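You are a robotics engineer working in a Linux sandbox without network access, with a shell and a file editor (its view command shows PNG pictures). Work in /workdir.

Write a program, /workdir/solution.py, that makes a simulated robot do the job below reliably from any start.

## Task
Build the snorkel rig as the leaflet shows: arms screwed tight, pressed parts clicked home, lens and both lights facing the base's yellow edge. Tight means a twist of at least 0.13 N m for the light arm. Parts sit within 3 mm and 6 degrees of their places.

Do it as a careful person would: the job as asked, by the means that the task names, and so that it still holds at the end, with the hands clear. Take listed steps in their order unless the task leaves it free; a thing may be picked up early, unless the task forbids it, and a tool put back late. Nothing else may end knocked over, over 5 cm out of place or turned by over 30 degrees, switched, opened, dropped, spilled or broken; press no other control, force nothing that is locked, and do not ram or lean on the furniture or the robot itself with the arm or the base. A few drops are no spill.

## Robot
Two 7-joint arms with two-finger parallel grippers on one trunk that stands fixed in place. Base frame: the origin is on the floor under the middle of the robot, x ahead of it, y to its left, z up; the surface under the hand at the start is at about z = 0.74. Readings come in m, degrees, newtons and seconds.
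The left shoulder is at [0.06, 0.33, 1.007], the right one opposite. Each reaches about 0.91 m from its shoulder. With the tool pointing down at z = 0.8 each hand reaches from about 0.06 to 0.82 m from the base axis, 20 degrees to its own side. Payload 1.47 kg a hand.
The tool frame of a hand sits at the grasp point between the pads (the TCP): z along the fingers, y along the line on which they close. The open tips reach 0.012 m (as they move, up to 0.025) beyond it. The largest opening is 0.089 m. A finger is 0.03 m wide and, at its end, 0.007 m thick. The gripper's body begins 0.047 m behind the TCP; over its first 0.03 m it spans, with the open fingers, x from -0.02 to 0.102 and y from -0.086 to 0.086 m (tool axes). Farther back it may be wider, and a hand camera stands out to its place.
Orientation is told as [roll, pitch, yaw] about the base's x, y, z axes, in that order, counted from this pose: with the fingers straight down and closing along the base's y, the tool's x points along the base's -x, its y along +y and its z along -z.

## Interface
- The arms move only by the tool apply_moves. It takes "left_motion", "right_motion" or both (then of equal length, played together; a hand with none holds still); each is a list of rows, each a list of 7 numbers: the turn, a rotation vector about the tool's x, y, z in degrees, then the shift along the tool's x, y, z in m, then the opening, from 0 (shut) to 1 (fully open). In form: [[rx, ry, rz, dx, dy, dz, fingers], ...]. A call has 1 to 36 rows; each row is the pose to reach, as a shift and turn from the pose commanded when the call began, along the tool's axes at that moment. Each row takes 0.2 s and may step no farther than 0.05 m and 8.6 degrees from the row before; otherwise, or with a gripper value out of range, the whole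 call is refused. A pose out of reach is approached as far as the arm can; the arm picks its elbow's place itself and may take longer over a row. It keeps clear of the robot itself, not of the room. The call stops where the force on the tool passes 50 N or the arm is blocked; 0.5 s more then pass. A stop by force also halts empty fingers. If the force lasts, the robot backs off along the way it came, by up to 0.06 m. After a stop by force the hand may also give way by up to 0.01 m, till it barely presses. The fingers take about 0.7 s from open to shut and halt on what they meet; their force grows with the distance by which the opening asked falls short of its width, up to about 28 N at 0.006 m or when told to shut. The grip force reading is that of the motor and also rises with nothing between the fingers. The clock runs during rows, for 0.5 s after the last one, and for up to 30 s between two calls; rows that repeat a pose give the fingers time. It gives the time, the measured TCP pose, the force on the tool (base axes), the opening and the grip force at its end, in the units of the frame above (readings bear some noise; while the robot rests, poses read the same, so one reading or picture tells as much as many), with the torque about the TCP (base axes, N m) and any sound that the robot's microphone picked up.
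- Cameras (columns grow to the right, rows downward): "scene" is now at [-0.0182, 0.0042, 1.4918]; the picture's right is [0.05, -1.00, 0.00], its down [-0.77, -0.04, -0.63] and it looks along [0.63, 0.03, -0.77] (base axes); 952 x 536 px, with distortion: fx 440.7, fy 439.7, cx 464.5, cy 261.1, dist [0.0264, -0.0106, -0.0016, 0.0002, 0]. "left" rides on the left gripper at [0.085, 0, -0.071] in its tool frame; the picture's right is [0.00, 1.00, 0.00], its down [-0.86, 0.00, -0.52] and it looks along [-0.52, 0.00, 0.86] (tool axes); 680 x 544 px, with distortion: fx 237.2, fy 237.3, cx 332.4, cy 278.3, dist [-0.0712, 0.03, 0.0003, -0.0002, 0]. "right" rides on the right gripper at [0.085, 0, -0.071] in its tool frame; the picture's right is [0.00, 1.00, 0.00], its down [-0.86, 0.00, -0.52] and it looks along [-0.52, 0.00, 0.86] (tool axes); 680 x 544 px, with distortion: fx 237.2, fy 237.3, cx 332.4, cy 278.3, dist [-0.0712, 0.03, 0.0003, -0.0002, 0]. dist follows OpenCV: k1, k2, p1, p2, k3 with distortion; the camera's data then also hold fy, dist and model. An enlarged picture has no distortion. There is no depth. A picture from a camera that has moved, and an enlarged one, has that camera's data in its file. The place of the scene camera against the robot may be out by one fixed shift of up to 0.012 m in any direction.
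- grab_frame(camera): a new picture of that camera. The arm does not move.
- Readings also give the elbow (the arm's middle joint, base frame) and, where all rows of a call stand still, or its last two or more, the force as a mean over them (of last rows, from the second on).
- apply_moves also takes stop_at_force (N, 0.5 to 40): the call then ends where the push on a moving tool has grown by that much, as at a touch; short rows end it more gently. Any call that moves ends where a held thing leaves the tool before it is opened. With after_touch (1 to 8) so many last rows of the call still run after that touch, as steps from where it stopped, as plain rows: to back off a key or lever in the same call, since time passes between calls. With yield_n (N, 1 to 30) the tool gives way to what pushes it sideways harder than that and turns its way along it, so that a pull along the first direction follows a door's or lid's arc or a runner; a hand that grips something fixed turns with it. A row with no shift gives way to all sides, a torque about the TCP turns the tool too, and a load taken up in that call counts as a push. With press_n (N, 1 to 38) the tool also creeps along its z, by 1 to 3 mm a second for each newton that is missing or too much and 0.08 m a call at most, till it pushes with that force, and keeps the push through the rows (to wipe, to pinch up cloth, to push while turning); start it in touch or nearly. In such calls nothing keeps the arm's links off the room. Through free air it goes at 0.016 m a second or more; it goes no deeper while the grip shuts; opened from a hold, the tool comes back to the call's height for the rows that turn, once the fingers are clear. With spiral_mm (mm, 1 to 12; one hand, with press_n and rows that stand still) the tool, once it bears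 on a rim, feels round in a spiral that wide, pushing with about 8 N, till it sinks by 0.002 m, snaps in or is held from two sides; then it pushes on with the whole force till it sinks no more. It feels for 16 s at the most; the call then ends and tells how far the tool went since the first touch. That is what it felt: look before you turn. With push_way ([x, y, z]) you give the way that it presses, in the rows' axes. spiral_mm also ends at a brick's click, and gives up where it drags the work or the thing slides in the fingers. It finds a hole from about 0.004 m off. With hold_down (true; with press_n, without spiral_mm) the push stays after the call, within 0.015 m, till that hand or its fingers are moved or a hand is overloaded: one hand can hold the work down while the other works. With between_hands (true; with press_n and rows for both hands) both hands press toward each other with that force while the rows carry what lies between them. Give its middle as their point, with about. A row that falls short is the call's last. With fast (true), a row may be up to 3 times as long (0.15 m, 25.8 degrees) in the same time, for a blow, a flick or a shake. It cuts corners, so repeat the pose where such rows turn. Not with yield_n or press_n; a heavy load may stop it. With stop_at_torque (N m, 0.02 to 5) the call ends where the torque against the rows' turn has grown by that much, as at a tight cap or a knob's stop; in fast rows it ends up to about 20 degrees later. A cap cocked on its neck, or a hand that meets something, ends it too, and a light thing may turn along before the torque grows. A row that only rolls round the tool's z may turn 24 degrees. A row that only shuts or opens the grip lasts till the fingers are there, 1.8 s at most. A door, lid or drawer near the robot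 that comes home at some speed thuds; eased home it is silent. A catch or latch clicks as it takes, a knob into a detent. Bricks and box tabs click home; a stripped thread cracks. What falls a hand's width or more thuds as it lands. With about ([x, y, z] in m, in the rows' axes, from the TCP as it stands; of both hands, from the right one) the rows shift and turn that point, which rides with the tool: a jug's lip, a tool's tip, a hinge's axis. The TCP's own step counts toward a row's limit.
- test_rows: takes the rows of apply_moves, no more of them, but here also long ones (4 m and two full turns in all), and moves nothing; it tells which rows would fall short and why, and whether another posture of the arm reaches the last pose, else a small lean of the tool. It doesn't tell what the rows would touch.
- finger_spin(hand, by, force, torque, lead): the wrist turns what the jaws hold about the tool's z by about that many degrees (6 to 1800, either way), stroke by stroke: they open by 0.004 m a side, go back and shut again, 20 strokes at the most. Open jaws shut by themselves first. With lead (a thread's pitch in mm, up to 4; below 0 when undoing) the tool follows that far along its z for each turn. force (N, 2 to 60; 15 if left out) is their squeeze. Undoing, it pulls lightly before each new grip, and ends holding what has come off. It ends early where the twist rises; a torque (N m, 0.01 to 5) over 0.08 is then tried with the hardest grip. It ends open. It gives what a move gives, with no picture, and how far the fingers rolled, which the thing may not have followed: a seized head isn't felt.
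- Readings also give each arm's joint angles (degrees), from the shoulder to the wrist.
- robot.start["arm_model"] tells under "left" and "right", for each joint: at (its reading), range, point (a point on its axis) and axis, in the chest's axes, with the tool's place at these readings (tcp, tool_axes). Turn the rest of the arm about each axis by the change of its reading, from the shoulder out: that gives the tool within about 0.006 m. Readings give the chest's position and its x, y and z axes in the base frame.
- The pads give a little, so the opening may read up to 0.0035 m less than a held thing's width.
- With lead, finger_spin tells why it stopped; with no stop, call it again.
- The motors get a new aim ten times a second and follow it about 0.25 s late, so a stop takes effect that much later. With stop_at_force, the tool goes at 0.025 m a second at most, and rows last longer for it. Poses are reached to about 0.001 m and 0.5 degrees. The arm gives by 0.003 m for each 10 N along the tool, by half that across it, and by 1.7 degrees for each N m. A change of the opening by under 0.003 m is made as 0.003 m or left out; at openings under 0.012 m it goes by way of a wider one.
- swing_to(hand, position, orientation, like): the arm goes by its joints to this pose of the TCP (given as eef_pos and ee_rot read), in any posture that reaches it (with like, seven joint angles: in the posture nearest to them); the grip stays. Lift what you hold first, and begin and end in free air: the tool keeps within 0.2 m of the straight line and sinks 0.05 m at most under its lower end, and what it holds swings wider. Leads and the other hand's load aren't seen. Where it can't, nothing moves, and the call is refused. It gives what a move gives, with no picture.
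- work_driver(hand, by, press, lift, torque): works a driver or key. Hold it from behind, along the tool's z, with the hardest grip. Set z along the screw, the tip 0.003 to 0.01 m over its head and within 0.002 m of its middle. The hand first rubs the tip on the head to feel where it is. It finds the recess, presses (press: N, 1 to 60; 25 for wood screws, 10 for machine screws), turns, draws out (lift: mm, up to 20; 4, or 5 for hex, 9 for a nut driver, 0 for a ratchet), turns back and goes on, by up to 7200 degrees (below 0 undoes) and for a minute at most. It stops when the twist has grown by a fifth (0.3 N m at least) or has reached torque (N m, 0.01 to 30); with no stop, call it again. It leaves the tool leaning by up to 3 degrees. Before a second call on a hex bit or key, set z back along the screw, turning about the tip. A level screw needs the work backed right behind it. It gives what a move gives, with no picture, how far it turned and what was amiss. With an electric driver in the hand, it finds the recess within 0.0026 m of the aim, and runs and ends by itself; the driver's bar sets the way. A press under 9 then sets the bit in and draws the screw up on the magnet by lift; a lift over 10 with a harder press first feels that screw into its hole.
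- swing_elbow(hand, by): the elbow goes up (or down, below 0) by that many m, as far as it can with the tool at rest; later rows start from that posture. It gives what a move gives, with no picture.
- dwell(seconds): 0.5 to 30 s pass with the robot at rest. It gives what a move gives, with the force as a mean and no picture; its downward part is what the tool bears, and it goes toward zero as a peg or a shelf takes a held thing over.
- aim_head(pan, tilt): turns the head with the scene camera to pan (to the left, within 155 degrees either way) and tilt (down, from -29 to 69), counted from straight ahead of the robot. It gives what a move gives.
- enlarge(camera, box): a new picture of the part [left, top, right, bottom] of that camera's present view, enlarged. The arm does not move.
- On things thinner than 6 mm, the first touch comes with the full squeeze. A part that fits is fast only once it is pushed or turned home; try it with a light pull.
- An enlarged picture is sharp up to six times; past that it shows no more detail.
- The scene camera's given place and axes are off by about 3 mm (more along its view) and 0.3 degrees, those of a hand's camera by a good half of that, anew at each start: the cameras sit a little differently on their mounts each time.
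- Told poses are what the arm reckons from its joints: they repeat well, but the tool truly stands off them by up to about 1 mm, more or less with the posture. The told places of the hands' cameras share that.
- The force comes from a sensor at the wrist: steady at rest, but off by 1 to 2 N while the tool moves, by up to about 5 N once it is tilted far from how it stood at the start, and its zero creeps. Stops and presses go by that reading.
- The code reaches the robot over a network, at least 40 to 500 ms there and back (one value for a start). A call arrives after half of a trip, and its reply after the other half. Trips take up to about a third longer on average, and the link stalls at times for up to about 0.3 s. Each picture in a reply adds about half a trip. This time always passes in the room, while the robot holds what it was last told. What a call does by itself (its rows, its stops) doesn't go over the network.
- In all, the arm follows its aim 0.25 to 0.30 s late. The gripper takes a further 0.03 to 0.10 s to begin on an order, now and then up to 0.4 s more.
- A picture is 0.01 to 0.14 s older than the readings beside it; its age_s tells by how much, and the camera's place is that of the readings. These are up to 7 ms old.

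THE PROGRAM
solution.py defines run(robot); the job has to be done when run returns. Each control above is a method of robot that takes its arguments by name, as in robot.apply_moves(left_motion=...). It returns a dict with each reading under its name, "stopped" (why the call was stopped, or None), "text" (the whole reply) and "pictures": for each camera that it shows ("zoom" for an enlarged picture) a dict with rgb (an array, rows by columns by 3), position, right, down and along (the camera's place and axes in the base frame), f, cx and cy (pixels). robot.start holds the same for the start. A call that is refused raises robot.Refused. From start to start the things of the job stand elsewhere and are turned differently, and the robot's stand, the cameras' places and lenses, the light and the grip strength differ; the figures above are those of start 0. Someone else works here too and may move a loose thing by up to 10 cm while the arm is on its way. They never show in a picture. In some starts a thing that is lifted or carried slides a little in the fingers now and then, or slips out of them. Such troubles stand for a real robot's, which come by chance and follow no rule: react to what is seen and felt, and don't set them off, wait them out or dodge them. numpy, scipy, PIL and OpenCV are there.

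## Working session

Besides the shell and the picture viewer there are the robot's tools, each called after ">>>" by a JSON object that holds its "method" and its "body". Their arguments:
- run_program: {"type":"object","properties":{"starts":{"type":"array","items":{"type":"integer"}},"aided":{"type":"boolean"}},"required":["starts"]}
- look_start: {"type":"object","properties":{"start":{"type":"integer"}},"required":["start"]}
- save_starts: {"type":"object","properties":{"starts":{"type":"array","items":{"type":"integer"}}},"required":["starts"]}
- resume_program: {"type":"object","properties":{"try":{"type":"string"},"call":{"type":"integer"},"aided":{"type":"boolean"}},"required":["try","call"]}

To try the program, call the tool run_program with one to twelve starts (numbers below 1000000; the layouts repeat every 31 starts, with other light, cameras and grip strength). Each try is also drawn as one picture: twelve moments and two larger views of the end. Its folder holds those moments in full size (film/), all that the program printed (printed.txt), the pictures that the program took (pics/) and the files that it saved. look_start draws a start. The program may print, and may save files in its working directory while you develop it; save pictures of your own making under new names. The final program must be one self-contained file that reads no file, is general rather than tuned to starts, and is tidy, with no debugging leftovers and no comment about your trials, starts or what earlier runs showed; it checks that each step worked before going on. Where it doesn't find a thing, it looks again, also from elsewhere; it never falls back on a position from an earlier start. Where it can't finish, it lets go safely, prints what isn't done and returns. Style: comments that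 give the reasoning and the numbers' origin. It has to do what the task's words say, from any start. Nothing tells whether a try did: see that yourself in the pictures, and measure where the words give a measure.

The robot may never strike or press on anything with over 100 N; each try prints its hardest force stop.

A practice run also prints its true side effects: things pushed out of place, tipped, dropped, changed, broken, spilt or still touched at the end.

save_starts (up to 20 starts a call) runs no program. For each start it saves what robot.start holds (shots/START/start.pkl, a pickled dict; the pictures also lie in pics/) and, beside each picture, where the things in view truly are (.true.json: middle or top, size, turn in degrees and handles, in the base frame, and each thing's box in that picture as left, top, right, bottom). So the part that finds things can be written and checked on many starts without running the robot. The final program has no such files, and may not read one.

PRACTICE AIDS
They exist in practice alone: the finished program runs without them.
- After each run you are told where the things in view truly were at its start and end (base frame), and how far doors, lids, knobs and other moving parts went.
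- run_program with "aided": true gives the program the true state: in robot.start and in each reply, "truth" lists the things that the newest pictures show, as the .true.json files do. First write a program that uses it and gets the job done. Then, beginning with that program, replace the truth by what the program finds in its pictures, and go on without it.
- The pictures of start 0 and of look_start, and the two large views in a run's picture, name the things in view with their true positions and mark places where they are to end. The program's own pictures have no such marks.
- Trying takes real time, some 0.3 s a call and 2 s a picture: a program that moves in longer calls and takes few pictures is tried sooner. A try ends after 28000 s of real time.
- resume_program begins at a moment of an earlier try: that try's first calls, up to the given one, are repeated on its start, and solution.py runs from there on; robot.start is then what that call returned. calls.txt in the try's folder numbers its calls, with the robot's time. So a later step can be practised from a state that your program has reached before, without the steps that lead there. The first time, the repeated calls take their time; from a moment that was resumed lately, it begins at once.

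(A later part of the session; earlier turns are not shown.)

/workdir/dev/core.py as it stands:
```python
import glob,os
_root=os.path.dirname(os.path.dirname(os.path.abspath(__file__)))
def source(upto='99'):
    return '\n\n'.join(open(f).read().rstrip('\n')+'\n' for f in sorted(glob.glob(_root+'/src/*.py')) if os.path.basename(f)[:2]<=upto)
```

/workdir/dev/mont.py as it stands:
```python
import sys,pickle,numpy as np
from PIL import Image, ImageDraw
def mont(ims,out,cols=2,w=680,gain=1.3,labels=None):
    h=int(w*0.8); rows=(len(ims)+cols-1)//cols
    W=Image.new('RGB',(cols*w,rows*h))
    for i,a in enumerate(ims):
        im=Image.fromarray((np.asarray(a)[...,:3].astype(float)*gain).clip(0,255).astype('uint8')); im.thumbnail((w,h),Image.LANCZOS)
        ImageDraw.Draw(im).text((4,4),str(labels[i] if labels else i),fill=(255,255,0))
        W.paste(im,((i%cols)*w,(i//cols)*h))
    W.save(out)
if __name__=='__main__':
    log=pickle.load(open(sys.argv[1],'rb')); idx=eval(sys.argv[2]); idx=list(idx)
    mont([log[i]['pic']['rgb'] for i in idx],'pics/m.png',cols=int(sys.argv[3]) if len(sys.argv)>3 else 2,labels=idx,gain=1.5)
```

```bash
cd /workdir && cat src/50_work.py; cat dev/trace.py dev/mk dev/mkexp.py dev/lg dev/ov.py
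```

```text
# ----------------------------------------------------------------------------------------------
# The work
# ----------------------------------------------------------------------------------------------

HOME_JOINTS = (0, -25, -35, 135, -15, 90, 0)  # elbow up and a little outward
CLOSE_FLAT = stiffness((0.7, 0.7, 5), (6, 6, 0.7))
CLOSE_ASKEW = stiffness(8, 7)


class Trouble(Exception):
    """A move didn't do what it should; the table is looked over and the step is taken up again."""


class Builder:
    def __init__(self, robot):
        self.robot, self.bench = robot, Bench()
        self.hands = [Hand(robot, name) for name in ("left", "right")]
        self.head = Camera(robot, "scene")
        self.barred = []

    # ---- Moving about

    def travel(self, hand, goal, *without):
        """Takes a hand through free air to a pose, after the other has gone home."""
        for other in self.hands:
            if other is not hand and distance(other.aim, other.home) > 0.02:
                self.go(other, other.home)
        self.go(hand, goal, *without)

    def go(self, hand, goal, *without):
        load = hand.held and (hand.held.kind.rough, hand.hold)
        poses = find_way(hand, goal, hand.opening, self.bench.cloud(*without), load)
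        if not poses:
            self.barred.append((hand, goal))
            raise Trouble("no free way")
        stopped = hand.play(poses)
        if stopped or distance(hand.pose, goal) > 0.006 or angle_between(hand.pose, goal) > 3:
            self.check_load(hand)
            self.barred.append((hand, goal))
            raise Trouble(f"the {hand.name} hand didn't get there ({stopped})")

    def check_load(self, hand):
        if hand.held and hand.opening < 0.5 * hand.width:
            name, hand.held = hand.held.kind.name, None
            raise Trouble(f"the {name} slipped out")

    def park(self):
        for hand in self.hands:
            if distance(hand.aim, hand.home) > 0.02:
                self.go(hand, hand.home)

    # ---- Looking

    def overview(self):
        zone = level_grid((0.2, 1.11), (-0.75, 0.76), 0.1).reshape(-1, 3)
        if self.bench.rim is not None:
            zone = np.vstack([np.c_[self.bench.rim, np.full(4, z)] for z in (TABLE_Z, TABLE_Z + 0.05)])
        return Finder(self.head.panorama(zone), self.head.table_rgb, np.array([0.6, 0, TABLE_Z]))

    def survey(self):
        """Looks the table over with the head: forgets what is no longer there and seeks what is missing."""
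        self.park()
        finder, bench = self.overview(), self.bench
        for thing in bench.placed():
            if thing.seat is None and thing.kind.name != "leaflet":
                others = bench.bodies(thing)
                T, _ = fit([finder.view], [thing.body], stiffness(1, 3), 3 * MM, others)
                score, in_sight = finder.score(thing.kind, T, others)
                if in_sight > 0.3 and (score < 0.45 or distance(T, thing.pose) > 0.008):
                    thing.loose = None
        bench.update(finder, [hand.held for hand in self.hands] + [t for t in bench.things if t.seat is not None])

    def inspect(self, hand, thing, radius=0.025):
        """Takes a loose thing's exact pose from the hand camera."""
        kind, before = thing.kind, thing.pose
        others = self.bench.bodies(thing)
        view = hand.camera.look(carry(before, kind.rough.hull), radius)
        finder = Finder(view, hand.camera.table_rgb, thing.middle, 1.2 * MM)
        askew = kind.name in ("light", "bar", "filter") or lean_of(before) > 3
        spread = CLOSE_ASKEW if askew else CLOSE_FLAT
        fits = [fit([view], [thing.body], spread, 6 * MM, others)[0]]
        if radius > 0.01:
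            rotations = [before[:3, :3]] + (kind.usual if kind.name == "light" else [])
            poses = kind.all_yaws(rotations, thing.middle, carry(before, kind.shape.hull)[:, 2].min())
            fits += finder.search(kind, poses, radius, others, spread, finder.rivals(kind, others))
        scores = [score * min(1.0, in_sight / 0.4) for score, in_sight in (finder.score(kind, T, others) for T in fits)]
        scores[0] += 0.02
        self.seen = (view, kind, fits[int(np.argmax(scores))], scores)
        if max(scores) < FOUND:
            thing.loose = None
            raise Trouble(f"the {kind.name} isn't where it was")
        best = fits[int(np.argmax(scores))]
        thing.loose = min((best @ spin for spin in kind.spins), key=lambda T: angle_between(T, before))
        return view

    def measure_hold(self, hand, views=None):
        """Takes from the hand camera how the part sits in the jaws; they let it slide and swivel only."""
        self.check_load(hand)
        kind, tool = hand.held.kind, hand.pose
        views = views or [hand.camera.look(carry(tool @ hand.hold, kind.rough.hull), 0.008)]
        others = self.bench.bodies()
        spread = stiffness((1.5, 6, 1.5), (3, 1, 2), tool[:3, :3])
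        pads = np.array([0, 0, tip_reach(hand.width) - 0.008])
        results = []
        for swivel, slide in [(0, 0), *itertools.product((0, -12, 12, -28, 28), (0, 0.008))][:1 if False else None]:
            T = tool @ nudged(hand.hold, np.r_[0, np.radians(swivel), 0, 0, 0, slide], pads)
            results.append(fit(views, [(kind.shape, T)], spread, 3 * MM, others))
            if results[0][1] > 0.7:
                break
        T, met = max(results, key=lambda result: result[1])
        self.seen = (views[0], kind, T, [r[1] for r in results])
        if met < 0.3:
            raise Trouble(f"the {kind.name} can't be made out in the hand")
        hand.hold = inverse(tool) @ T

    def calibrate(self, hand):
        """Finds how a hand's camera sits, from four sides of a well-known thing within easy reach."""
        choice = [thing for thing in self.bench.all("base", "lid", "float", "grip", "cartridge") if thing.pose is not None]
        ease = lambda thing: abs(np.linalg.norm((thing.middle - hand.shoulder)[:2]) - 0.4) - 0.1 * (thing.kind.name in ("base", "lid"))
        thing = min(choice, key=ease)
        cloud, sightings = self.bench.cloud(), []
        for roll, ahead in ((-110, 0.0), (-35, 0.07), (40, -0.02), (115, 0.06)):
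            axes = tool_axes(hand.bearing(thing.middle) + 180 + roll)
            poses = [pose((*thing.middle[:2], z), axes) @ pose((ahead, 0, 0)) for z in np.arange(0.85, 1.0, 0.02)]
            poses = [T for T in poses if np.isfinite(hand.effort(T)) and clearance(hand, T, WIDEST, cloud) > 0.028]
            if poses:
                self.travel(hand, poses[0])
                sightings.append((self.inspect(hand, thing), thing, self.bench.bodies(thing)))
        hand.camera.calibrate(sightings, (stiffness(0.17, 1.8), stiffness((0.05, 0.05, 3), (5, 5, 0.1))))
        return thing

    def set_up(self):
        for hand in self.hands:
            if hand.pose[2, 3] < 1.05:
                hand.move(shifted(hand.aim, UP * (1.05 - hand.pose[2, 3])))
            hand.swing(hand.home, HOME_JOINTS)
        self.robot.aim_head(pan=0, tilt=52)
        self.head.refresh()
        self.head.table_rgb = table_colour(self.head.whole)
        finder = self.overview()
        self.bench.find_table(finder)
        self.bench.update(finder)
        rough = {thing: thing.pose for thing in self.bench.placed()}
        marks = [self.calibrate(hand) for hand in self.hands]
        # The head's camera may be out by 12 mm; the things that the hands have measured set it right.
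        view = finder.view
        told = view.pose
        offset = np.mean([thing.pose[:3, 3] - rough[thing][:3, 3] for thing in marks], axis=0)
        self.head.mount = inverse(told) @ shifted(told, offset)
        self.head.calibrate([(view, thing, self.bench.bodies(thing)) for thing in marks], (stiffness(0.3, 9), stiffness(0.05, 0.2)))
        for thing, T in rough.items():
            if thing not in marks:
                middle = carry(T, thing.kind.shape.middle)
                pixel = View.project(finder.view, carry(view.pose @ inverse(told), middle))
                thing.loose = shifted(T, view.on_level(pixel, middle[2])[0] - middle)

    # ---- Taking and leaving

    def take(self, thing, seat):
        """Picks a loose thing up with the first grasp of its route to the seat; gives the hand."""
        for _ in range(4):
            route = Route(self.bench, self.hands, thing, seat, barred=self.barred)
            if not route.found:
                raise Trouble(f"no grasp takes the {thing.kind.name} home")
            hand, thing.loose = route.hand, route.start
            if abs(hand.opening - route.width - JAW_ROOM) > 0.004 and distance(hand.aim, thing.pose) > 0.07:
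                hand.fingers = min(1.0, (route.width + JAW_ROOM) / WIDEST)
            self.travel(hand, backed(thing.pose @ route.grasp, STANDOFF))
            hand.set_opening(route.width + JAW_ROOM)
            self.inspect(hand, thing)
            if distance(thing.pose, route.start) < 0.008 and angle_between(thing.pose, route.start) < 6:
                break
        grasp = thing.pose @ route.grasp
        hand.move(backed(grasp, 0.04))
        hand.move(grasp, stop_at_force=4)
        try:
            if distance(hand.pose, grasp) > 0.003:
                self.barred.append((hand, backed(grasp, 0)))
                raise Trouble(f"the hand met something over the {thing.kind.name}")
            self.inspect(hand, thing, 0.008)
            if distance(thing.pose @ route.grasp, hand.pose) > 0.005:
                raise Trouble(f"the {thing.kind.name} has moved")
            hand.settle(thing.pose @ route.grasp)
            hand.set_opening(0)
            if abs(hand.opening - route.width) > 0.005:
                hand.set_opening(route.width + JAW_ROOM)
                raise Trouble(f"the jaws missed the {thing.kind.name}")
        except Trouble:
            hand.move(backed(hand.aim, STANDOFF), metres=0.02)
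            raise
        hand.held, hand.hold, hand.width, hand.firmness = thing, inverse(route.grasp), route.width, route.firm
        thing.loose = None
        hand.move(shifted(hand.aim, LIFT * UP), metres=0.01)
        self.measure_hold(hand)
        return hand

    def let_go(self, hand, room=RELEASE):
        hand.set_opening(hand.width + room)
        hand.held = None
        hand.move(backed(hand.aim, 0.05), metres=0.015)

    def put_down(self, hand, place):
        thing = hand.held
        self.travel(hand, shifted(place @ inverse(hand.hold), 0.025 * UP))
        self.measure_hold(hand)
        tool = place @ inverse(hand.hold)
        hand.move(shifted(tool, 0.006 * UP), metres=0.015)
        hand.move(shifted(tool, -0.003 * UP), metres=0.0015, stop_at_force=2)
        self.check_load(hand)
        thing.loose = shifted(place, (hand.pose[:3, 3] - tool[:3, 3]) * (1, 1, 0))
        self.let_go(hand, JAW_ROOM)

    # ---- Mounting

    def sight(self, hand, seat, spin):
        """Measures the part in the hand and its seat in the same pictures; gives the tool pose that seats it."""
        bench, kind = self.bench, hand.held.kind
        held = carry(hand.pose @ hand.hold, kind.rough.hull)
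        home = carry(seat.pose(bench), kind.rough.hull)
        points = np.vstack([held, home[home[:, 2] > held[:, 2].min() - 0.07]])
        ends = [points] if kind.name != "bar" else [points[side * carry(inverse(bench.base.pose), points)[:, 0] > 0.05] for side in (-1, 1)]
        views = [hand.camera.look(part, 0.012) for part in ends]
        self.measure_hold(hand, views)
        self.seen_hold = self.seen
        load = (kind.shape, hand.pose @ hand.hold)
        rig = [thing for thing in bench.placed() if thing is bench.base or thing.seat is not None]
        others = [load, *bench.bodies(*rig)]
        T, met = fit(views, [thing.body for thing in rig], stiffness((0.1, 0.1, 1.5), (3, 3, 0.4)), 4 * MM, others)
        self.seen = (views, rig, met)
        if met < 0.3:
            raise Trouble("the base isn't where it was")
        bench.base.loose = T
        if seat.receiver:
            receiver = seat.receiver.thing
            T, met = fit(views, [receiver.body], stiffness((0.3, 0.3, 1), (0.7, 0.7, 0.3)), 1.5 * MM, [load, *bench.bodies(receiver)])
            if met > 0.4:
                receiver.seat = inverse(bench.base.pose) @ T
        return seat.pose(bench) @ spin @ inverse(hand.hold)

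    def mount(self, hand, seat, end):
        thing = hand.held
        spin = inverse(seat.pose(self.bench)) @ end
        self.travel(hand, shifted(end @ inverse(hand.hold), (seat.travel + 0.022) * UP))
        tool = self.sight(hand, seat, spin)
        for _ in range(3):
            over = shifted(tool, (seat.travel + 0.006) * UP)
            hand.settle(over)
            tool = self.sight(hand, seat, spin)
            if np.linalg.norm((tool - hand.pose)[:2, 3]) < 0.5 * MM and angle_between(tool, hand.pose) < 0.8:
                break
        hand.settle(shifted(tool, (seat.travel + 0.002) * UP))
        self.push_home(hand, seat, tool)
        thing.seat, seat.thing = inverse(self.bench.base.pose) @ seat.pose(self.bench), thing
        self.let_go(hand)
        self.verify(hand, seat)

    def push_home(self, hand, seat, tool):
        down = -(hand.pose[2, 3] - tool[2, 3] - seat.short + (0 if seat.short else 0.003)) * UP
        hand.move(shifted(hand.aim, down), metres=0.004, stop_at_force=6)

    def verify(self, hand, seat):
        thing = seat.thing
        view = hand.camera.look(carry(thing.pose, thing.kind.rough.hull), 0.015)
        T, met = fit([view], [thing.body], stiffness(2, 2), 4 * MM, self.bench.bodies(thing))
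        self.seen = (view, thing.kind, T, [met])
        return T, met

    def fill(self, seat):
        """Brings a part to this seat, by way of the table where it has to."""
        bench = self.bench
        loose = [thing for thing in bench.all(seat.kind.name) if thing.loose is not None]
        if not loose:
            raise Trouble(f"no {seat.kind.name} in sight")
        thing = min(loose, key=lambda thing: distance(thing.pose, seat.pose(bench)))
        for _ in range(5):
            hand = self.take(thing, seat)
            route = Route(bench, self.hands, thing, seat, hand, self.barred)
            if not route.found:
                raise Trouble("no way on")
            if route.final:
                return self.mount(hand, seat, route.end)
            self.put_down(hand, route.end)

    def build(self):
        self.set_up()
        for step in leaflet_steps():
            for seat in step:
                for _ in range(4):
                    try:
                        self.fill(seat)
                        break
                    except Trouble as trouble:
                        print(trouble)
                        for hand in self.hands:
                            if hand.held:
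                                route = Route(self.bench, self.hands, hand.held, None, hand)
                                self.put_down(hand, route.end)
                        self.survey()
                else:
                    return


def run(robot):
    Builder(robot).build()
# ---- dev tracing (never part of the final file)
import pickle as _pk, time as _tm, traceback as _tb, os as _os
from PIL import Image as _Im, ImageDraw as _Dr
_LOG=open('log.txt','w'); _S=dict(t=0,n=0,calls=0,b=None); _os.makedirs('ov',exist_ok=True)
np.set_printoptions(suppress=True,linewidth=250)
def say(*a): print(f"[{_S['t']:.0f}s c{_S['calls']}]",*a,file=_LOG,flush=True)
def mm(v): return np.round(np.asarray(v)*1e3,1)
def fp(T): return 'None' if T is None else f"{mm(T[:3,3])}y{yaw_of(T):.1f}l{lean_of(T):.1f}"
def ft(T): y,l=yaw_and_lean(T); return f"{mm(T[:3,3])}y{y:.0f}l{np.round(l)}"
def fd(A,B): d=offset_from(A,B,B[:3,3]); return f"d{mm(d[3:])}r{np.degrees(d[:3]).round(1)}"
_NAMES={'rig base':'base','white dive camera':'camera','anti-fog cartridge':'cartridge','dive filter':'filter','bridge bar':'bar','blue grip':'grip','orange float':'float','dive housing':'housing','housing lid':'lid','bubble level':'level','light arm':'arm','dive light':'light'}
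class _Robot:
    def __init__(s,r): s._r=r
    def __getattr__(s,k):
        f=getattr(s._r,k)
        if k in('start','Refused'): return f
        def g(**kw):
            _S['calls']+=1
            r=f(**kw); _S['t']=r.get('clock',_S['t']) or _S['t']
            if 'truth' in r: _S['truth']=r['truth']
            if k in('apply_moves','finger_spin','swing_to','dwell'):
                h=kw.get('hand') or ('left' if 'left_motion' in kw else 'right'); o={a:b for a,b in kw.items() if not a.endswith('_motion') and a not in('position','orientation','like','hand')}
                extra={a:b for a,b in r.items() if not a.startswith(('left','right','chest','head','truth','pictures','text','clock','stopped'))}
                if o or r['stopped'] or extra or k!='apply_moves' or _S.get('all'):
                    say(f"   {k} {h[0]} {o} -> p{mm(r[h+'_eef_pos'])} F{r[h+'_wrist_force']} T{r[h+'_wrist_torque']} w{r[h+'_opening']*1e3:.1f} stop={r['stopped']} {extra or ''}")
                    if k=='finger_spin' or 'spiral_mm' in kw or 'press_n' in kw: say('      text:',[l for l in r['text'].split('\n') if not l.startswith(('left','right','chest','head','truth','clock'))][:6])
            return r
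        return g
def _save(view,things,tag):
    im=_Im.fromarray((view.rgb*1.4).clip(0,255).astype('uint8')); d=_Dr.Draw(im)
    for i,(s,T) in enumerate(things):
        p,a,w,o=view.edges_of(s,T,[*things[:i],*things[i+1:]])
        for (u,v),oo in zip(view.project(p),o): d.rectangle([u,v,u+1,v+1] if view.size[0]<900 else [u,v,u,v],fill=(0,255,255) if oo.any() else (255,0,255))
    _S['n']+=1; d.text((4,16),f"{_S['n']} {tag}",fill=(255,255,0)); im.save(f"ov/{_S['n']:03d}_{tag}.jpg",quality=88); return f"#{_S['n']}"
def _wrap(cls,name,before=None,after=None):
    f=getattr(cls,name)
    def g(self,*a,**k):
        c=before(self,*a) if before else None; err=r=None
        try: r=f(self,*a,**k); return r
        except Trouble as e: err=e; raise
        finally:
            try: after and after(self,c,r,err,*a)
            except Exception: say('trace error',_tb.format_exc()[-300:])
    setattr(cls,name,g)
def _truth_err(kind,T):
    c=[t for t in _S.get('truth',[]) if _NAMES.get(t['name'])==kind.name]
    if not c or T is None: return ''
    m=carry(T,kind.shape.middle); t=min(c,key=lambda t:np.linalg.norm(m-t['centre']))
    return f"err{mm(m-t['centre'])} yaw{t['yaw']} tilt{t['tilt']}" if np.linalg.norm(m-t['centre'])<.04 else ''
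def _a_inspect(s,c,r,e,hand,thing,*a):
    v,k,T,sc=s.seen; say('inspect',k.name,hand.name[0],fp(T),fd(T,c),np.round(sc,2),_truth_err(k,T),e or '',_save(v,[(k.shape,T)],'in_'+k.name))
def _a_hold(s,c,r,e,hand,*a):
    if not hand.held: return say('hold',e)
    v,k,T,sc=s.seen; say('hold',k.name,f'w{hand.opening*1e3:.1f}',fd(hand.hold,c),np.round(sc,2),_truth_err(k,T),e or '','' if a else _save(v,[(k.shape,T)],'hold_'+k.name))
def _a_sight(s,c,r,e,hand,seat,spin):
    if not hand.held or not isinstance(s.seen[0],list): return
    vs,rig,met=s.seen; say('sight base',fd(s.bench.base.pose,c),f'met{met:.2f}','recv '+fd(seat.receiver.thing.seat,seat.receiver.place) if seat.receiver else '','tool-pose',fd(r,hand.pose) if r is not None else e,[_save(v,[(hand.held.kind.shape,hand.pose@hand.hold)]+[t.body for t in rig],'sight_'+seat.kind.name) for v in vs])
def _a_verify(s,c,r,e,hand,seat):
    v,k,T,sc=s.seen; say('verify',k.name,fd(inverse(s.bench.base.pose)@T,seat.place@min(k.spins,key=lambda sp:angle_between(s.bench.base.pose@sp,T))),np.round(sc,2),_truth_err(k,T),e or '',_save(v,[(k.shape,T)],'ver_'+k.name))
def _a_route(s,c,r,e,bench,hands,thing,seat,holder=None,*a):
    say('route',thing.kind.name,'held' if holder else '',f'{_tm.process_time()-c:.1f}s n={s.checked.sum()}',' '.join(f"{hands[h].name[0]}{lean_of(s.poses[p]@s.tools[g]@pose(rotation=HANGING)):.0f}({s.cost[p,h,g]:.1f})d{1e3*s.firmness[g]:.0f}w{s.widths[g]*1e3:.0f}" for p,h,g in s.links) if s.found else 'NONE')
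def _a_update(s,c,r,e,finder,*a):
    say('update',f'{_tm.process_time()-c[0]:.1f}s','new:',[(t.kind.name,round(float(getattr(t,'score',0)),2),fp(t.pose)) if len(c[1])<8 else (t.kind.name,round(float(getattr(t,'score',0)),2)) for t in c[1] if t.seat is None],_save(finder.view,s.bodies(),'survey'))
    if not _os.path.exists('survey.pkl'):
        v=finder.view; _pk.dump(dict(pic=dict(rgb=v.rgb,position=v.told[:3,3],right=v.told[:3,0],down=v.told[:3,1],along=v.told[:3,2],f=v.focal[0],cx=v.centre[0],cy=v.centre[1]),truth=_S.get('truth',[])),open('survey.pkl','wb'))
_wrap(Builder,'inspect',lambda s,h,t,*a:t.pose,_a_inspect)
_wrap(Builder,'measure_hold',lambda s,h,*a:h.hold,_a_hold)
_wrap(Builder,'sight',lambda s,*a:s.bench.base.pose,_a_sight)
_wrap(Builder,'verify',None,_a_verify)
_wrap(Builder,'fill',lambda s,seat:say('=====',seat.kind.name,mm(seat.place[:3,3]),f'cpu{_tm.process_time():.0f}'),lambda s,c,r,e,seat:e and say('TROUBLE',e))
_wrap(Builder,'go',lambda s,*a:_S['t'],lambda s,c,r,e,h,goal,*a:say('go',h.name[0],ft(goal),f"{_S['t']-c:.0f}s q{h.joints.round().astype(int)} el{mm(h.reply[h.name+'_elbow']).astype(int)}",e or ''))
_wrap(Builder,'set_up',None,lambda s,c,r,e:say('set up',[(t.kind.name,_truth_err(t.kind,t.pose)[3:].split(' yaw')[0]) for t in s.bench.placed() if _truth_err(t.kind,t.pose)]))
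_wrap(Route,'__init__',lambda *a:_tm.process_time(),_a_route)
_wrap(Bench,'update',lambda s,*a:(_tm.process_time(),[t for t in s.things if t.pose is None]),_a_update)
_wrap(Camera,'calibrate',None,lambda s,c,r,e,*a:say('mount',s.name,fd(s.mount,np.eye(4))))
_run=run
def run(robot):
    try: _run(_Robot(robot))
    except Exception: say(_tb.format_exc()); print('EXC',_tb.format_exc()[-200:])
    say('end',f'cpu{_tm.process_time():.0f}')
#!/bin/bash
cd /workdir && python3 dev/mkexp.py 99 "$@" dev/trace.py && python3 -m pyflakes solution.py 2>/dev/null | grep -v "imported but\|redefinition" | head; python3 -c "import ast;ast.parse(open('/workdir/solution.py').read())"
import sys; sys.path.insert(0,'/workdir/dev')
import core
extra=''.join(open(f).read()+'\n' for f in sys.argv[2:])
open('/workdir/solution.py','w').write(core.source(sys.argv[1])+'\n'+extra)
#!/bin/bash
# lg RUN [from-pattern [n]]
grep -v "text: \[\]\|route.*held" /workdir/runs/$1/log.txt | sed 's/, .push_way.: \[[^]]*\]//; s/stopped in row [0-9]* ([a-z]* hand)://; s/; the commanded.*//; s/the force on the tool changed by as much as was asked/FORCE/; s/apply_moves/mv/; s/stop=None//; s/  */ /g; s/\[ /[/g' | cut -c1-${W:-190}
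import sys,glob; sys.path.insert(0,'/workdir/dev')
from mont import *
run=sys.argv[1]; idx=list(eval(sys.argv[2])) if ',' in sys.argv[2] or 'range' in sys.argv[2] else [int(sys.argv[2])]
fs=[glob.glob(f'runs/{run}/ov/{i:03d}_*')[0] for i in idx]
cols=int(sys.argv[3]) if len(sys.argv)>3 else 2
mont([Image.open(f) for f in fs],'pics/m.png',cols=cols,w=min(680,1500//cols) if cols>1 else 1400,gain=1.0,labels=['']*len(fs))
```

View /workdir/start0/pics/000_scene.png

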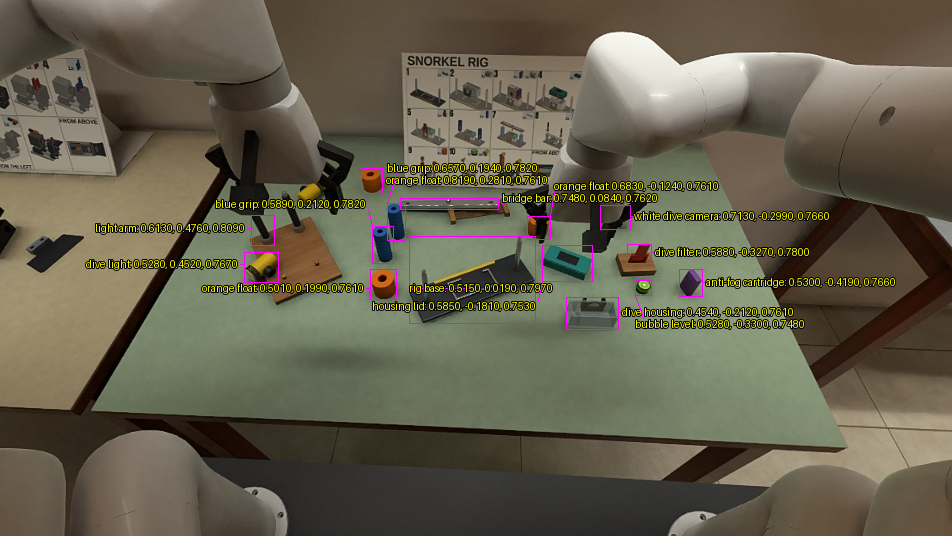

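```bash
cd /workdir && ls runs && dev/lg 010_start4 | head -150
```

```text
002_start1
003_start1
005_start1
006_start1
007_start0
007_start15
007_start3
007_start4
007_start7
007_start9
008_start13
009_start1
009_start4
010_start1
010_start4
011_start1
012_start1
[4s c1] swing_to l {} -> p[260. 500.4 1099.6] F[-0.2, 0.1, 0.1] T[-0.02, -0.03, 0.0] w88.8 
[8s c2] swing_to r {} -> p[259.5 -499.7 1099.9] F[0.1, 0.0, -0.1] T[-0.01, 0.01, 0.0] w88.8 
[10s c8] update 13.7s new: [('base', 0.73), ('float', 0.87), ('float', 0.81), ('float', 0.86), ('float', 0.81), ('grip', 0.98), ('grip', 0.91), ('lid', 0.83), ('cartridge', 0.95), ('level', 
[33s c9] go l [581.6 -44.9 850. ]y34l[0. -0.] 24s q[34 40 3 79 -2 61 -109] el[250 201 1196] 
[33s c10] inspect base l [588.8 -43.5 738.4]y-92.8l1.5 d[8.4 1.4 -1.6]r[2.6 0.6 179.2] [0.54 0.79 0.55 0.26] err[0.3 0.9 -1.6] yaw-92.0 tilt0 #2
[40s c11] go l [569.3 -44.8 850. ]y-175l[0. -0.] 7s q[54 40 -24 82 17 61 31] el[211 159 1199] 
[40s c12] inspect base l [588.5 -47.7 737.7]y-92.7l0.1 d[-0.3 -4.2 -0.7]r[0.3 -1.3 0.1] [0.8 0.78 0.62 0.29] err[-1.4 -3.6 -2.3] yaw-92.0 tilt0 #3
[44s c13] go l [598.7 11.4 850. ]y-101l[0. -0.] 5s q[58 43 -38 84 29 63 94] el[208 151 1192] 
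[44s c14] inspect base l [589.8 -47.9 737.9]y-92.4l0.2 d[1.3 -0.2 0.2]r[0.2 -0.3 0.3] [0.81 0.79 0.68 0.27] err[-0.4 -4. -2.1] yaw-92.0 tilt0 #4
[44s c14] mount left d[-0.2 -0.6 -0.4]r[0. -0.1 -0. ]
[51s c15] go l [260. 500. 1100.]y-140l[0. -0.] 7s q[44 -69 -36 126 -37 114 52] el[-105 530 1152] 
[54s c16] go r [327.3 -300.4 850. ]y76l[0. -0.] 3s q[-15 -32 23 165 17 46 97] el[-45 -280 1281] 
[54s c17] inspect lid r [332.3 -297.2 737.8]y83.3l0.7 d[5. 3.2 -2.3]r[0.6 0.2 -0.3] [0.89 0.92 0.92 0.29] err[-1.7 -0.4 -2.2] yaw83.0 tilt0 #5
[57s c18] go r [394.1 -330.4 850. ]y152l[0. -0.] 4s q[-8 -15 8 154 3 42 25] el[36 -320 1303] 
[57s c19] inspect lid r [330.5 -295.7 736.7]y83.0l1.5 d[-1.8 1.5 -1.1]r[-0.3 1.1 -0.3] [0.94 0.91 0.92 0.36] err[-3.2 1.2 -3.3] yaw83.0 tilt0 #6
[61s c20] go r [317.2 -310.5 850. ]y-133l[0. -0.] 4s q[8 -33 -4 168 -3 46 -41] el[-55 -349 1280] 
[61s c21] inspect lid r [332.7 -297.4 738.6]y83.2l0.7 d[2.2 -1.7 1.9]r[-0.5 -0.7 0.2] [0.94 0.92 0.91 0.31] err[-1.2 -0.4 -1.4] yaw83.0 tilt0 #7
[65s c22] go r [301.2 -246.4 850. ]y-58l[0. -0.] 4s q[30 -35 -12 168 -9 46 -96] el[-43 -400 1277] 
[65s c23] inspect lid r [332.9 -297.6 738.7]y83.2l0.2 d[0.2 -0.2 0.1]r[0. -0.9 0. ] [0.89 0.86 0.87 0.36] err[-1.2 -0.6 -1.3] yaw83.0 tilt0 #8
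[65s c23] mount right d[0.3 1.7 -0.6]r[0.4 -0.2 0.1]
[65s c23] mount scene d[0.8 -2.1 11. ]r[0.1 0.1 0.4]
[65s c23] set up [('base', '[-0.7 -3.1 -2.1]'), ('float', '[-2.4 -1.1 0. ]'), ('float', '[-2.7 -1. 0. ]'), ('float', '[-0.7 -2.9 0. ]'), ('float', '[-1.6 -2.2 0. ]'), ('grip', '[-0.9 -2.5 0.
[65s c23] ===== housing [0. 0. 10.] cpu21
[65s c23] route housing 0.1s n=2 r0(0.5)d30w38 r0(0.3)d30w38
[72s c24] go r [443.8 -202.7 836. ]y104l[-0. -0.] 7s q[5 0 14 141 0 39 94] el[109 -313 1300] 
[73s c26] inspect housing r [438.8 -245.6 740. ]y-163.7l0.1 d[-12.8 -12.8 -0. ]r[-0.1 -0. 91.9] [0.02 0.21 0.2 0.16] err[34. 4.7 -0. ] yaw107.0 tilt0 the housing isn't where it was #9
[73s c26] TROUBLE the housing isn't where it was
[78s c27] go r [260. -500. 1100.]y140l[0. -0.] 4s q[-4 -46 -21 130 -15 94 19] el[-119 -335 1244] 
[78s c31] update 3.1s new: [('housing', 0.64, '[394.9 -244.9 740. ]y107.2l0.1')] #10
[78s c31] ===== housing [0. 0. 10.] cpu26
[78s c31] route housing 0.1s n=2 r0(0.5)d30w38 r0(0.3)d30w38
[87s c32] go r [385.8 -215.2 836. ]y107l[-0. 0.] 9s q[3 -11 17 152 5 39 89] el[52 -314 1304] 
[88s c34] inspect housing r [395.9 -246.4 740.3]y107.1l0.6 d[1. -1.4 0.3]r[-0.5 -0.3 -0.1] [0.92 0.9 0.71 0.43] err[-1. -0.3 0.3] yaw107.0 tilt0 #11
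[93s c36] mv r {'stop_at_force': 4} -> p[386.2 -216. 776.2] F[0.3, -0.1, 0.1] T[0.01, 0.04, 0.0] w56.1 
[93s c37] inspect housing r [395.6 -246. 740.7]y107.0l0.5 d[-0.3 0.4 0.4]r[0.3 -0.2 -0.1] [0.9] err[-1.4 -0. 0.8] yaw107.0 tilt0 #12
[102s c44] hold housing w38.4 d[-0.7 1. -1.7]r[-0.3 0.3 -0.6] [0.75] err[-1.7 -0.9 1.2] yaw108.0 tilt0 #13
[110s c45] go r [586.9 -77.2 810.8]y-93l[-0. 0.] 8s q[10 34 19 99 -14 50 -52] el[259 -279 1223] 
[110s c46] hold housing w38.4 d[0.2 -0.9 0.5]r[-0.9 0.7 1. ] [0.49 0.49 0.39 0.42 0.34 0.36 0.31 0.36 0.36 0.37 0.34] err[0.2 0. 2.3] yaw-93.0 tilt0 
[110s c46] sight base d[0.3 1.8 -0.2]r[-0. -0. -0.2] met0.70 tool-pose d[1.8 1.2 -28.4]r[-0.7 1.1 1. ] ['#14']
[112s c48] hold housing w38.1 d[-0.5 -0.5 0.2]r[1. -0.7 -0.6] [0.71] err[-0.2 -0.2 1.3] yaw-92.0 tilt1 
[112s c48] sight base d[0.1 -0.3 0.4]r[-0.1 0. -0.1] met0.65 tool-pose d[-0.2 -0.3 -12.3]r[0.5 -0.7 -0.8] ['#15']
[118s c53] hold housing w38.1 d[-0.3 -0.3 -0.2]r[-0. 0. 0.] [0.69 0.69 0.43 0.37 0.38 0.43 0.34 0.28 0.39 0.38 0.37] err[-0.3 -0.6 1.6] yaw-92.0 tilt0 
[118s c53] sight base d[0.1 -0.1 -1.1]r[0.2 0. 0.1] met0.65 tool-pose d[-0.2 -0.9 -13.5]r[-0. -0.1 0.1] ['#16']
[123s c58] hold housing w38.1 d[0.4 -0. -0.1]r[-0. 0. 0.] [0.71] err[-0. -0.7 1.1] yaw-92.0 tilt0 
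[123s c58] sight base d[-0.4 0. 2. ]r[-0.3 -0. -0.1] met0.50 tool-pose d[-1. 0.4 -10.8]r[-0.3 -0.1 0. ] ['#17']
[125s c59] PUSH start d[-0.1 0.1 8.5]r[0.3 0.1 -0. ] [0.3 -0.1 -0.4]
[126s c60] mv r {'stop_at_force': 5} -> p[588.7 -75.2 788.5] F[0.1, 0.1, 0.1] T[0.02, 0.05, 0.0] w38.1 stop= FORCE
[126s c60] PUSH guarded d[-0.1 0.3 4.4]r[0.5 0.1 0.2] [0.1 0.1 0.1]
[142s c61] mv r {'press_n': 10, 'spiral_mm': 3} -> p[586.4 -75.4 788.3] F[0.1, 0.2, 0.7] T[0.0, 0.03, 0.0] w38.1 stop= it sank and bears again, or is held from two sides
[142s c61] text: ['the right tool went since the first touch: [-0.0028, -0.0006, 0.0]', ' it sank and bears again, or is held from two sides
[142s c61] PUSH spiral d[-2.4 0.1 4.2]r[0.4 -0. 1. ] [0.1 0.2 0.7]
[143s c62] mv r {'stop_at_force': 6} -> p[586.5 -75.6 788.3] F[0.0, -0.3, 0.3] T[0.02, 0.06, 0.01] w38.1 stop= FORCE
[143s c62] PUSH guarded2 d[-2.3 -0.1 4.2]r[0.3 -0. 1. ] [0. -0.3 0.3]
[145s c63] mv r {'press_n': 12} -> p[586.7 -75.3 787.9] F[-5.1, -3.3, 10.8] T[0.07, 0.23, 0.05] w38.1 
[145s c63] PUSH press12 d[-2.1 0.2 3.8]r[0.5 0.1 1.1] [-5.1 -3.3 10.8]
[147s c64] mv r {'press_n': 25} -> p[586.3 -75.2 786.8] F[-11.7, -6.0, 24.5] T[-0.12, 0.41, 0.1] w38.1 {'heard': 'snap'}
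[147s c64] text: ['heard: snap']
[147s c64] PUSH press25 d[-2.5 0.3 2.7]r[0.5 0.1 1.1] [-11.7 -6. 24.5]
[149s c65] PUSH ease d[-2.5 0.3 2.7]r[0.5 -0. 1.1] [-7.4 -3.5 15.7]
[153s c68] verify housing d[-0.7 -1.4 -0.1]r[-2.3 1.2 0.7] [0.4] err[1.5 -1.2 -1.8] yaw-92.0 tilt0 #18
[153s c68] ===== cartridge [33.2 0. 13.2] cpu30
[153s c68] route cartridge 1.3s n=116 r0(0.7)d12w29 r0(0.8)d12w29
[160s c69] go r [497.3 -385. 865.1]y130l[-0. -0.] 7s q[-5 3 -2 132 0 45 43] el[125 -338 1297] 
[161s c71] inspect cartridge r [498.8 -385.2 740.1]y128.7l0.5 d[1.1 0.1 0.1]r[-0.1 -0.3 -1.5] [1. 0.98 0.98 0.54] err[-1.4 -1.1 0.1] yaw-51.0 tilt0 #19
[166s c73] mv r {'stop_at_force': 4} -> p[497.5 -385.3 804.7] F[0.4, -0.1, 0.0] T[0.01, 0.04, 0.0] w46.8 
[166s c74] inspect cartridge r [498.5 -384.7 740.3]y128.7l0.5 d[-0.3 0.5 0.2]r[-0. 0. -0.] [1.01] err[-1.7 -0.6 0.3] yaw-51.0 tilt0 #20
[174s c81] hold cartridge w28.8 d[-0.3 1.1 0.5]r[0.6 0.4 0.3] [0.96] err[-2.1 -0.7 0.1] yaw-51.0 tilt0 #21
[182s c82] go r [585.9 -77.9 878.9]y-92l[-1. -1.] 7s q[11 27 17 96 -10 57 -55] el[231 -279 1245] 
[182s c83] hold cartridge w28.8 d[-0.8 -2.3 0.2]r[-0.4 0.2 -0.6] [0.96] err[-0.6 -1.5 -0.1] yaw88.0 tilt1 
[182s c83] sight base d[0. -0. 0.]r[0. 0. 0.] met0.27 recv d[0. 0. 0.]r[0. 0. 0.] tool-pose the base isn't where it was ['#22']
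[182s c83] TROUBLE the base isn't where it was
[186s c84] go r [381.7 141.1 830.7]y-120l[-1. 0.] 4s q[37 30 21 101 -14 52 5] el[199 -200 1236] 
[186s c85] hold cartridge w28.8 d[-0.3 0.8 0.4]r[0.1 0.2 0.4] [0.95] err[-1.4 -2.3 -0.7] yaw60.0 tilt1 #23
[191s c87] mv r {'stop_at_force': 2} -> p[382.7 142.2 805.3] F[0.6, 0.0, 0.4] T[0.04, 0.05, -0.01] w28.8 stop= FORCE
[198s c90] go r [260. -500. 1100.]y140l[0. -0.] 4s q[-8 -45 -19 130 -13 94 17] el[-114 -322 1248] 
[198s c94] update 0.0s new: [] #24
[198s c94] ===== cartridge [33.2 0. 13.2] cpu34
[198s c94] route cartridge 1.6s n=152 r0(0.7)d12w29 r0(0.8)d12w29
[207s c95] go r [381.6 140.1 865.1]y-120l[0. -0.] 9s q[35 27 24 101 -13 55 4] el[190 -211 1247] 
[208s c97] inspect cartridge r [381.7 140.6 740. ]y-119.9l0.4 d[0.2 0.5 -0. ]r[0.4 -0. 0.1] [1. 0.98 0.98 0.69] err[-1.3 -0.6 -0. ] yaw60.0 tilt0 #25
[213s c99] mv r {'stop_at_force': 4} -> p[380.7 140.1 804.4] F[0.6, -0.3, -0.5] T[0.04, 0.08, 0.0] w46.8 
[213s c100] inspect cartridge r [381.8 140.2 740.3]y-120.0l0.4 d[0.1 -0.4 0.3]r[0. 0.1 -0.1] [1.] err[-1.2 -1. 0.3] yaw60.0 tilt0 #26
[221s c107] hold cartridge w28.8 d[-0.3 0.4 0.8]r[-0.5 0.9 0.4] [0.94] err[-1.3 -1.9 -0.6] yaw60.0 tilt1 #27
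[226s c108] go r [587.9 -77.4 879.2]y-92l[-1. 0.] 4s q[10 28 20 95 -12 59 -54] el[237 -281 1240] 
[226s c109] hold cartridge w28.8 d[0.4 -1.3 2.1]r[0.4 -0.3 -0.2] [0.95] err[-1.1 -1.5 -0.2] yaw87.0 tilt1 
[226s c109] sight base d[0.2 -0.6 -0. ]r[0. -0. -1.2] met0.32 recv d[-0. -0. 0.]r[-0. 0.1 -0. ] tool-pose d[1.2 -1. -57.5]r[0.2 -0.4 -1.1] ['#28']
[231s c114] hold cartridge w28.8 d[-0.4 0.3 0. ]r[0. -0. 0.] [0.96] err[-1.4 -1.8 -0. ] yaw86.0 tilt1 
[231s c114] sight base d[-3. 0.4 -0.1]r[0. 0.1 1.5] met0.54 recv d[0.1 -0.2 0.3]r[0.2 0.5 -0.2] tool-pose d[-2.9 -0.6 -45.8]r[0.2 -0.1 1.3] ['#29']
[236s c119] hold cartridge w28.8 d[0.1 -0.2 0.1]r[0. 0. -0.] [0.96] err[-1.4 -1.7 0.2] yaw87.0 tilt1 
[236s c119] sight base d[-0.5 0. 0.2]r[0. 0.1 0.3] met0.65 recv d[0. -0.2 0.4]r[0.4 0.8 0.2] tool-pose d[0.1 -1.1 -44.9]r[0.5 -0.2 1. ] ['#30']
[239s c122] hold cartridge w28.8 d[0.1 -0.2 0.1]r[-0. 0. -0.1] [0.96] err[-1.4 -1.3 -0.3] yaw88.0 tilt0 
[239s c122] sight base d[0.2 -0.2 0.1]r[-0. 0.1 -0.1] met0.61 recv d[-0.4 -0.1 0.6]r[0.2 1.4 0.3] tool-pose d[0.6 -0.8 -44.5]r[0.7 0.1 0. ] ['#31']
[244s c126] PUSH start d[-0.1 -0.4 41.4]r[-0.2 -0.1 -0. ] [0.2 0.1 -0.6]
[248s c127] mv r {'stop_at_force': 5} -> p[586.3 -79.7 822.6] F[0.4, 0.0, 0.0] T[0.03, 0.06, 0.01] w28.8 stop= FORCE
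[248s c127] PUSH guarded d[0.3 0.2 2.2]r[-0.2 -0.1 -0. ] [0.4 0. 0. ]
[250s c128] mv r {'press_n': 12} -> p[586.9 -79.1 822.6] F[-3.2, -1.9, 12.0] T[-0.07, 0.37, 0.0] w28.8 
[250s c128] PUSH press12 d[0.9 0.8 2.2]r[-0.2 0. 0.1] [-3.2 -1.9 12. ]
[252s c129] mv r {'press_n': 25} -> p[587. -78.7 822.3] F[-8.4, -5.0, 24.5] T[-0.1, 0.41, 0.01] w28.8 
[252s c129] PUSH press25 d[1. 1.2 1.9]r[-0.1 -0.3 0.1] [-8.4 -5. 24.5]
[254s c130] PUSH ease d[1. 1.1 1.9]r[-0. -0.4 -0.1] [-5. -3.2 18. ]
[257s c133] verify cartridge d[0.9 1.1 2.5]r[-0.2 -2.4 0.2] [0.97] err[-0.5 -2. 0. ] yaw88.0 tilt0 #32
[257s c133] ===== camera [-8. 0. 13.2] cpu37
[257s c133] route camera 0.9s n=98 r0(0.7)d12w27 r1(1.2)d12w27
[261s c134] go r [399.4 -131.5 865.1]y-120l[-0. -0.] 4s q[8 -7 22 142 4 43 -32] el[71 -307 1303] 
[262s c136] inspect camera r [400.7 -130.3 740.8]y58.8l0.4 d[0.1 2. 0.7]r[0.3 0.3 -0.8] [0.93 0.91 0.76 0.51] err[-1.4 -0.3 1. ] yaw59.0 tilt0 #33
[266s c138] mv r {'stop_at_force': 4} -> p[399.5 -128.9 804.6] F[0.1, -0.2, -0.5] T[0.03, 0.02, 0.0] w44.7 
[266s c139] inspect camera r [400.8 -130.9 740.9]y59.1l0.3 d[0.1 -0.6 0.1]r[-0. -0.2 0.3] [0.88] err[-1.4 -0.8 1.1] yaw59.0 tilt0 #34
[275s c146] hold camera w30.0 d[0.1 0. -0.3]r[-0.6 0.2 -2.6] [0.57 0.57 0.56 0.53 0.38 0.51 0.47 0.48 0.36 0.24 0.27] err[-0.6 -1.1 1.4] yaw59.0 tilt0 #35
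[282s c147] go r [587.2 -39.5 879.1]y86l[2. -1.] 7s q[20 29 10 93 -5 57 126] el[233 -254 1237] 
[282s c148] hold camera w30.0 d[1.6 -0.6 -0.1]r[0.4 0.2 3.1] [0.87] err[-0.8 -0.8 0.5] yaw-95.0 tilt2 
[282s c148] sight base d[-0.3 -1.2 0.4]r[-0. -0. 0.2] met0.55 recv d[-0.3 -0.1 0.6]r[0.2 1.4 -0. ] tool-pose d[-0.4 -0. -59.7]r[0.1 0.4 3.1] ['#36']
[287s c153] hold camera w30.0 d[-1.5 0.4 1.6]r[0.2 -0.6 -0.2] [0.77] err[-0.7 0.7 0.3] yaw-92.0 tilt2 
[287s c153] sight base d[-0.2 -0.2 0.7]r[0. 0. 0.] met0.60 recv d[-0.2 -0. 0.6]r[0.3 1.3 -0.3] tool-pose d[0.5 -0.3 -42.7]r[-0.6 0.5 -0.3] ['#37']
[292s c158] hold camera w30.0 d[-0.7 -0.3 0.7]r[0.2 -0.4 -0.3] [0.79] err[-0.8 1.7 -0.9] yaw-92.0 tilt1 
[292s c158] sight base d[0.1 0. 0.2]r[0. 0. 0.1] met0.62 recv d[-0.1 0.1 0.8]r[0.4 1.2 -0.2] tool-pose d[-0.5 -0.4 -44.1]r[-0.4 0.1 -0.1] ['#38']
[298s c163] hold camera w30.0 d[0.9 0.1 -0.3]r[-0.2 0.3 0.1] [0.83] err[-1. 0.7 -0.4] yaw-92.0 tilt1 
[298s c163] sight base d[-0.1 -0.2 0.2]r[-0. 0. -0.] met0.65 recv d[0.1 0.2 1.2]r[0.4 1. 0. ] tool-pose d[0.6 -0.1 -45.1]r[0.2 -0. 0.4] ['#39']
[299s c164] PUSH start d[-0.1 0. 41.2]r[-0.1 0. -0.3] [0.2 0. -1.5]
[301s c165] mv r {'stop_at_force': 5} -> p[587.5 -39.5 857.2] F[0.4, 0.4, -0.6] T[-0.03, 0.01, 0.01] w30.0 stop= FORCE
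[301s c165] PUSH guarded d[0.3 0.6 35.2]r[-0.2 0. -0.3] [0.4 0.4 -0.6]
[308s c166] mv r {'press_n': 10, 'spiral_mm': 3} -> p[588. -35. 820.7] F[-0.1, -0.1, -0.4] T[0.01, 0.02, 0.01] w30.0 stop= it sank and bears again, or is held from two sides
[308s c166] text: ['the right tool went since the first touch: [0.0005, 0.0044, -0.0364]', ' it sank and bears again, or is held from two sides
[308s c166] PUSH spiral d[0.8 5.1 -1.3]r[-1. 0.2 0. ] [-0.1 -0.1 -0.4]
[310s c167] mv r {'press_n': 12} -> p[588.1 -34.8 820.4] F[-6.2, -4.0, 11.1] T[-0.01, 0.16, 0.01] w30.0 
[310s c167] PUSH press12 d[0.9 5.3 -1.6]r[-0.8 0.1 0. ] [-6.2 -4. 11.1]
[312s c168] mv r {'press_n': 25} -> p[588.3 -34.7 820.3] F[-12.7, -7.7, 24.0] T[-0.13, 0.34, 0.01] w30.0 
[312s c168] PUSH press25 d[1.1 5.4 -1.7]r[-0.8 0.1 0. ] [-12.7 -7.7 24. ]
[314s c169] PUSH ease d[1.1 5.4 -1.6]r[-0.8 0.1 0. ] [-9.5 -5.9 17.8]
[318s c172] verify camera d[1. -0.1 6.6]r[-0.1 2.6 -2.1] [0.54] err[-1.5 -5.8 5.7] yaw-92.0 tilt0 #40
[318s c172] ===== lid [0. 0. 45.] cpu39
[318s c172] route lid 0.3s n=8 r0(0.6)d16w45 r1(0.6)d16w45
[324s c173] go r [332.3 -297.6 831.1]y-97l[-0. -0.] 6s q[6 -26 1 166 0 39 -76] el[-19 -338 1294] 
[325s c175] inspect lid r [332.6 -297.7 738.9]y-97.0l0.5 d[-0.1 -0. 0.2]r[-0.4 0.3 -0. ] [0.93 0.91 0.91 0.38] err[-1.4 -0.6 -1.1] yaw83.0 tilt0 #41
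[330s c177] mv r {'stop_at_force': 4} -> p[332.3 -297.7 771.6] F[0.4, 0.0, -0.5] T[-0.01, 0.05, 0.0] w63.3 
[330s c178] inspect lid r [332.8 -297.9 739.4]y-97.0l0.2 d[0.3 -0.2 0.5]r[0.3 0. -0. ] [0.92] err[-1.1 -0.9 -0.6] yaw83.0 tilt0 #42
[338s c185] hold lid w44.7 d[0.6 -0.4 -0.4]r[0.1 0.1 0.3] [0.74] err[-1.3 -1.2 -0.8] yaw83.0 tilt0 #43
[341s c186] mv r {} -> p[437.3 -196.3 852.2] F[0.2, -0.1, -0.5] T[0.0, 0.02, 0.0] w0.0 stop= the held thing left the tool
[341s c186] go r [586.2 -49.5 861.4]y-92l[1. -0.] 3s q[12 -3 7 141 1 42 -67] el[94 -316 1302] the lid slipped out
[341s c186] TROUBLE the lid slipped out
[345s c187] go r [260. -500. 1100.]y140l[0. -0.] 4s q[-30 -42 -6 130 -4 92 5] el[-79 -257 1259] 
[345s c191] update 0.2s new: [('lid', 0.83, '[367.9 -264. 740.1]y94.4l0.1')] #44
[345s c191] ===== lid [0. 0. 45.] cpu42
[345s c191] route lid 0.3s n=12 r0(0.6)d16w45 r1(0.6)d16w45
[354s c192] go r [368. -264. 832.5]y-86l[0. 0.] 8s q[19 -16 -7 158 -4 38 -79] el[32 -347 1303] 
[355s c194] inspect lid r [368.6 -263. 739. ]y-86.0l0.6 d[0.7 0.9 -1.1]r[-0.5 0.2 -0.3] [0.94 0.92 0.92 0.37] err[-1.4 -0.9 -1. ] yaw94.0 tilt0 #45
[359s c196] mv r {'stop_at_force': 4} -> p[368.1 -262.6 771.9] F[0.2, -0.3, -0.5] T[0.05, 0.02, 0.0] w63.3 
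[359s c197] inspect lid r [368.9 -263.5 739.8]y-85.9l0.4 d[0.3 -0.5 0.8]r[0.4 0.1 0.1] [0.93] err[-1.1 -1.5 -0.2] yaw94.0 tilt0 #46
[367s c203] hold lid w44.7 d[0.2 -1.4 0.4]r[-0. 0.2 0.3] [0.74] err[-1. -1.4 -0.2] yaw94.0 tilt0 #47
[372s c204] go r [587.3 -49. 862.2]y-92l[1. -0.] 5s q[26 30 2 94 -1 56 -60] el[231 -244 1235] 
[372s c205] hold lid w44.7 d[0.4 0.4 -0.4]r[0.1 -0.1 -0. ] [0.71] err[-0.2 -1.1 -0.6] yaw89.0 tilt1 
```

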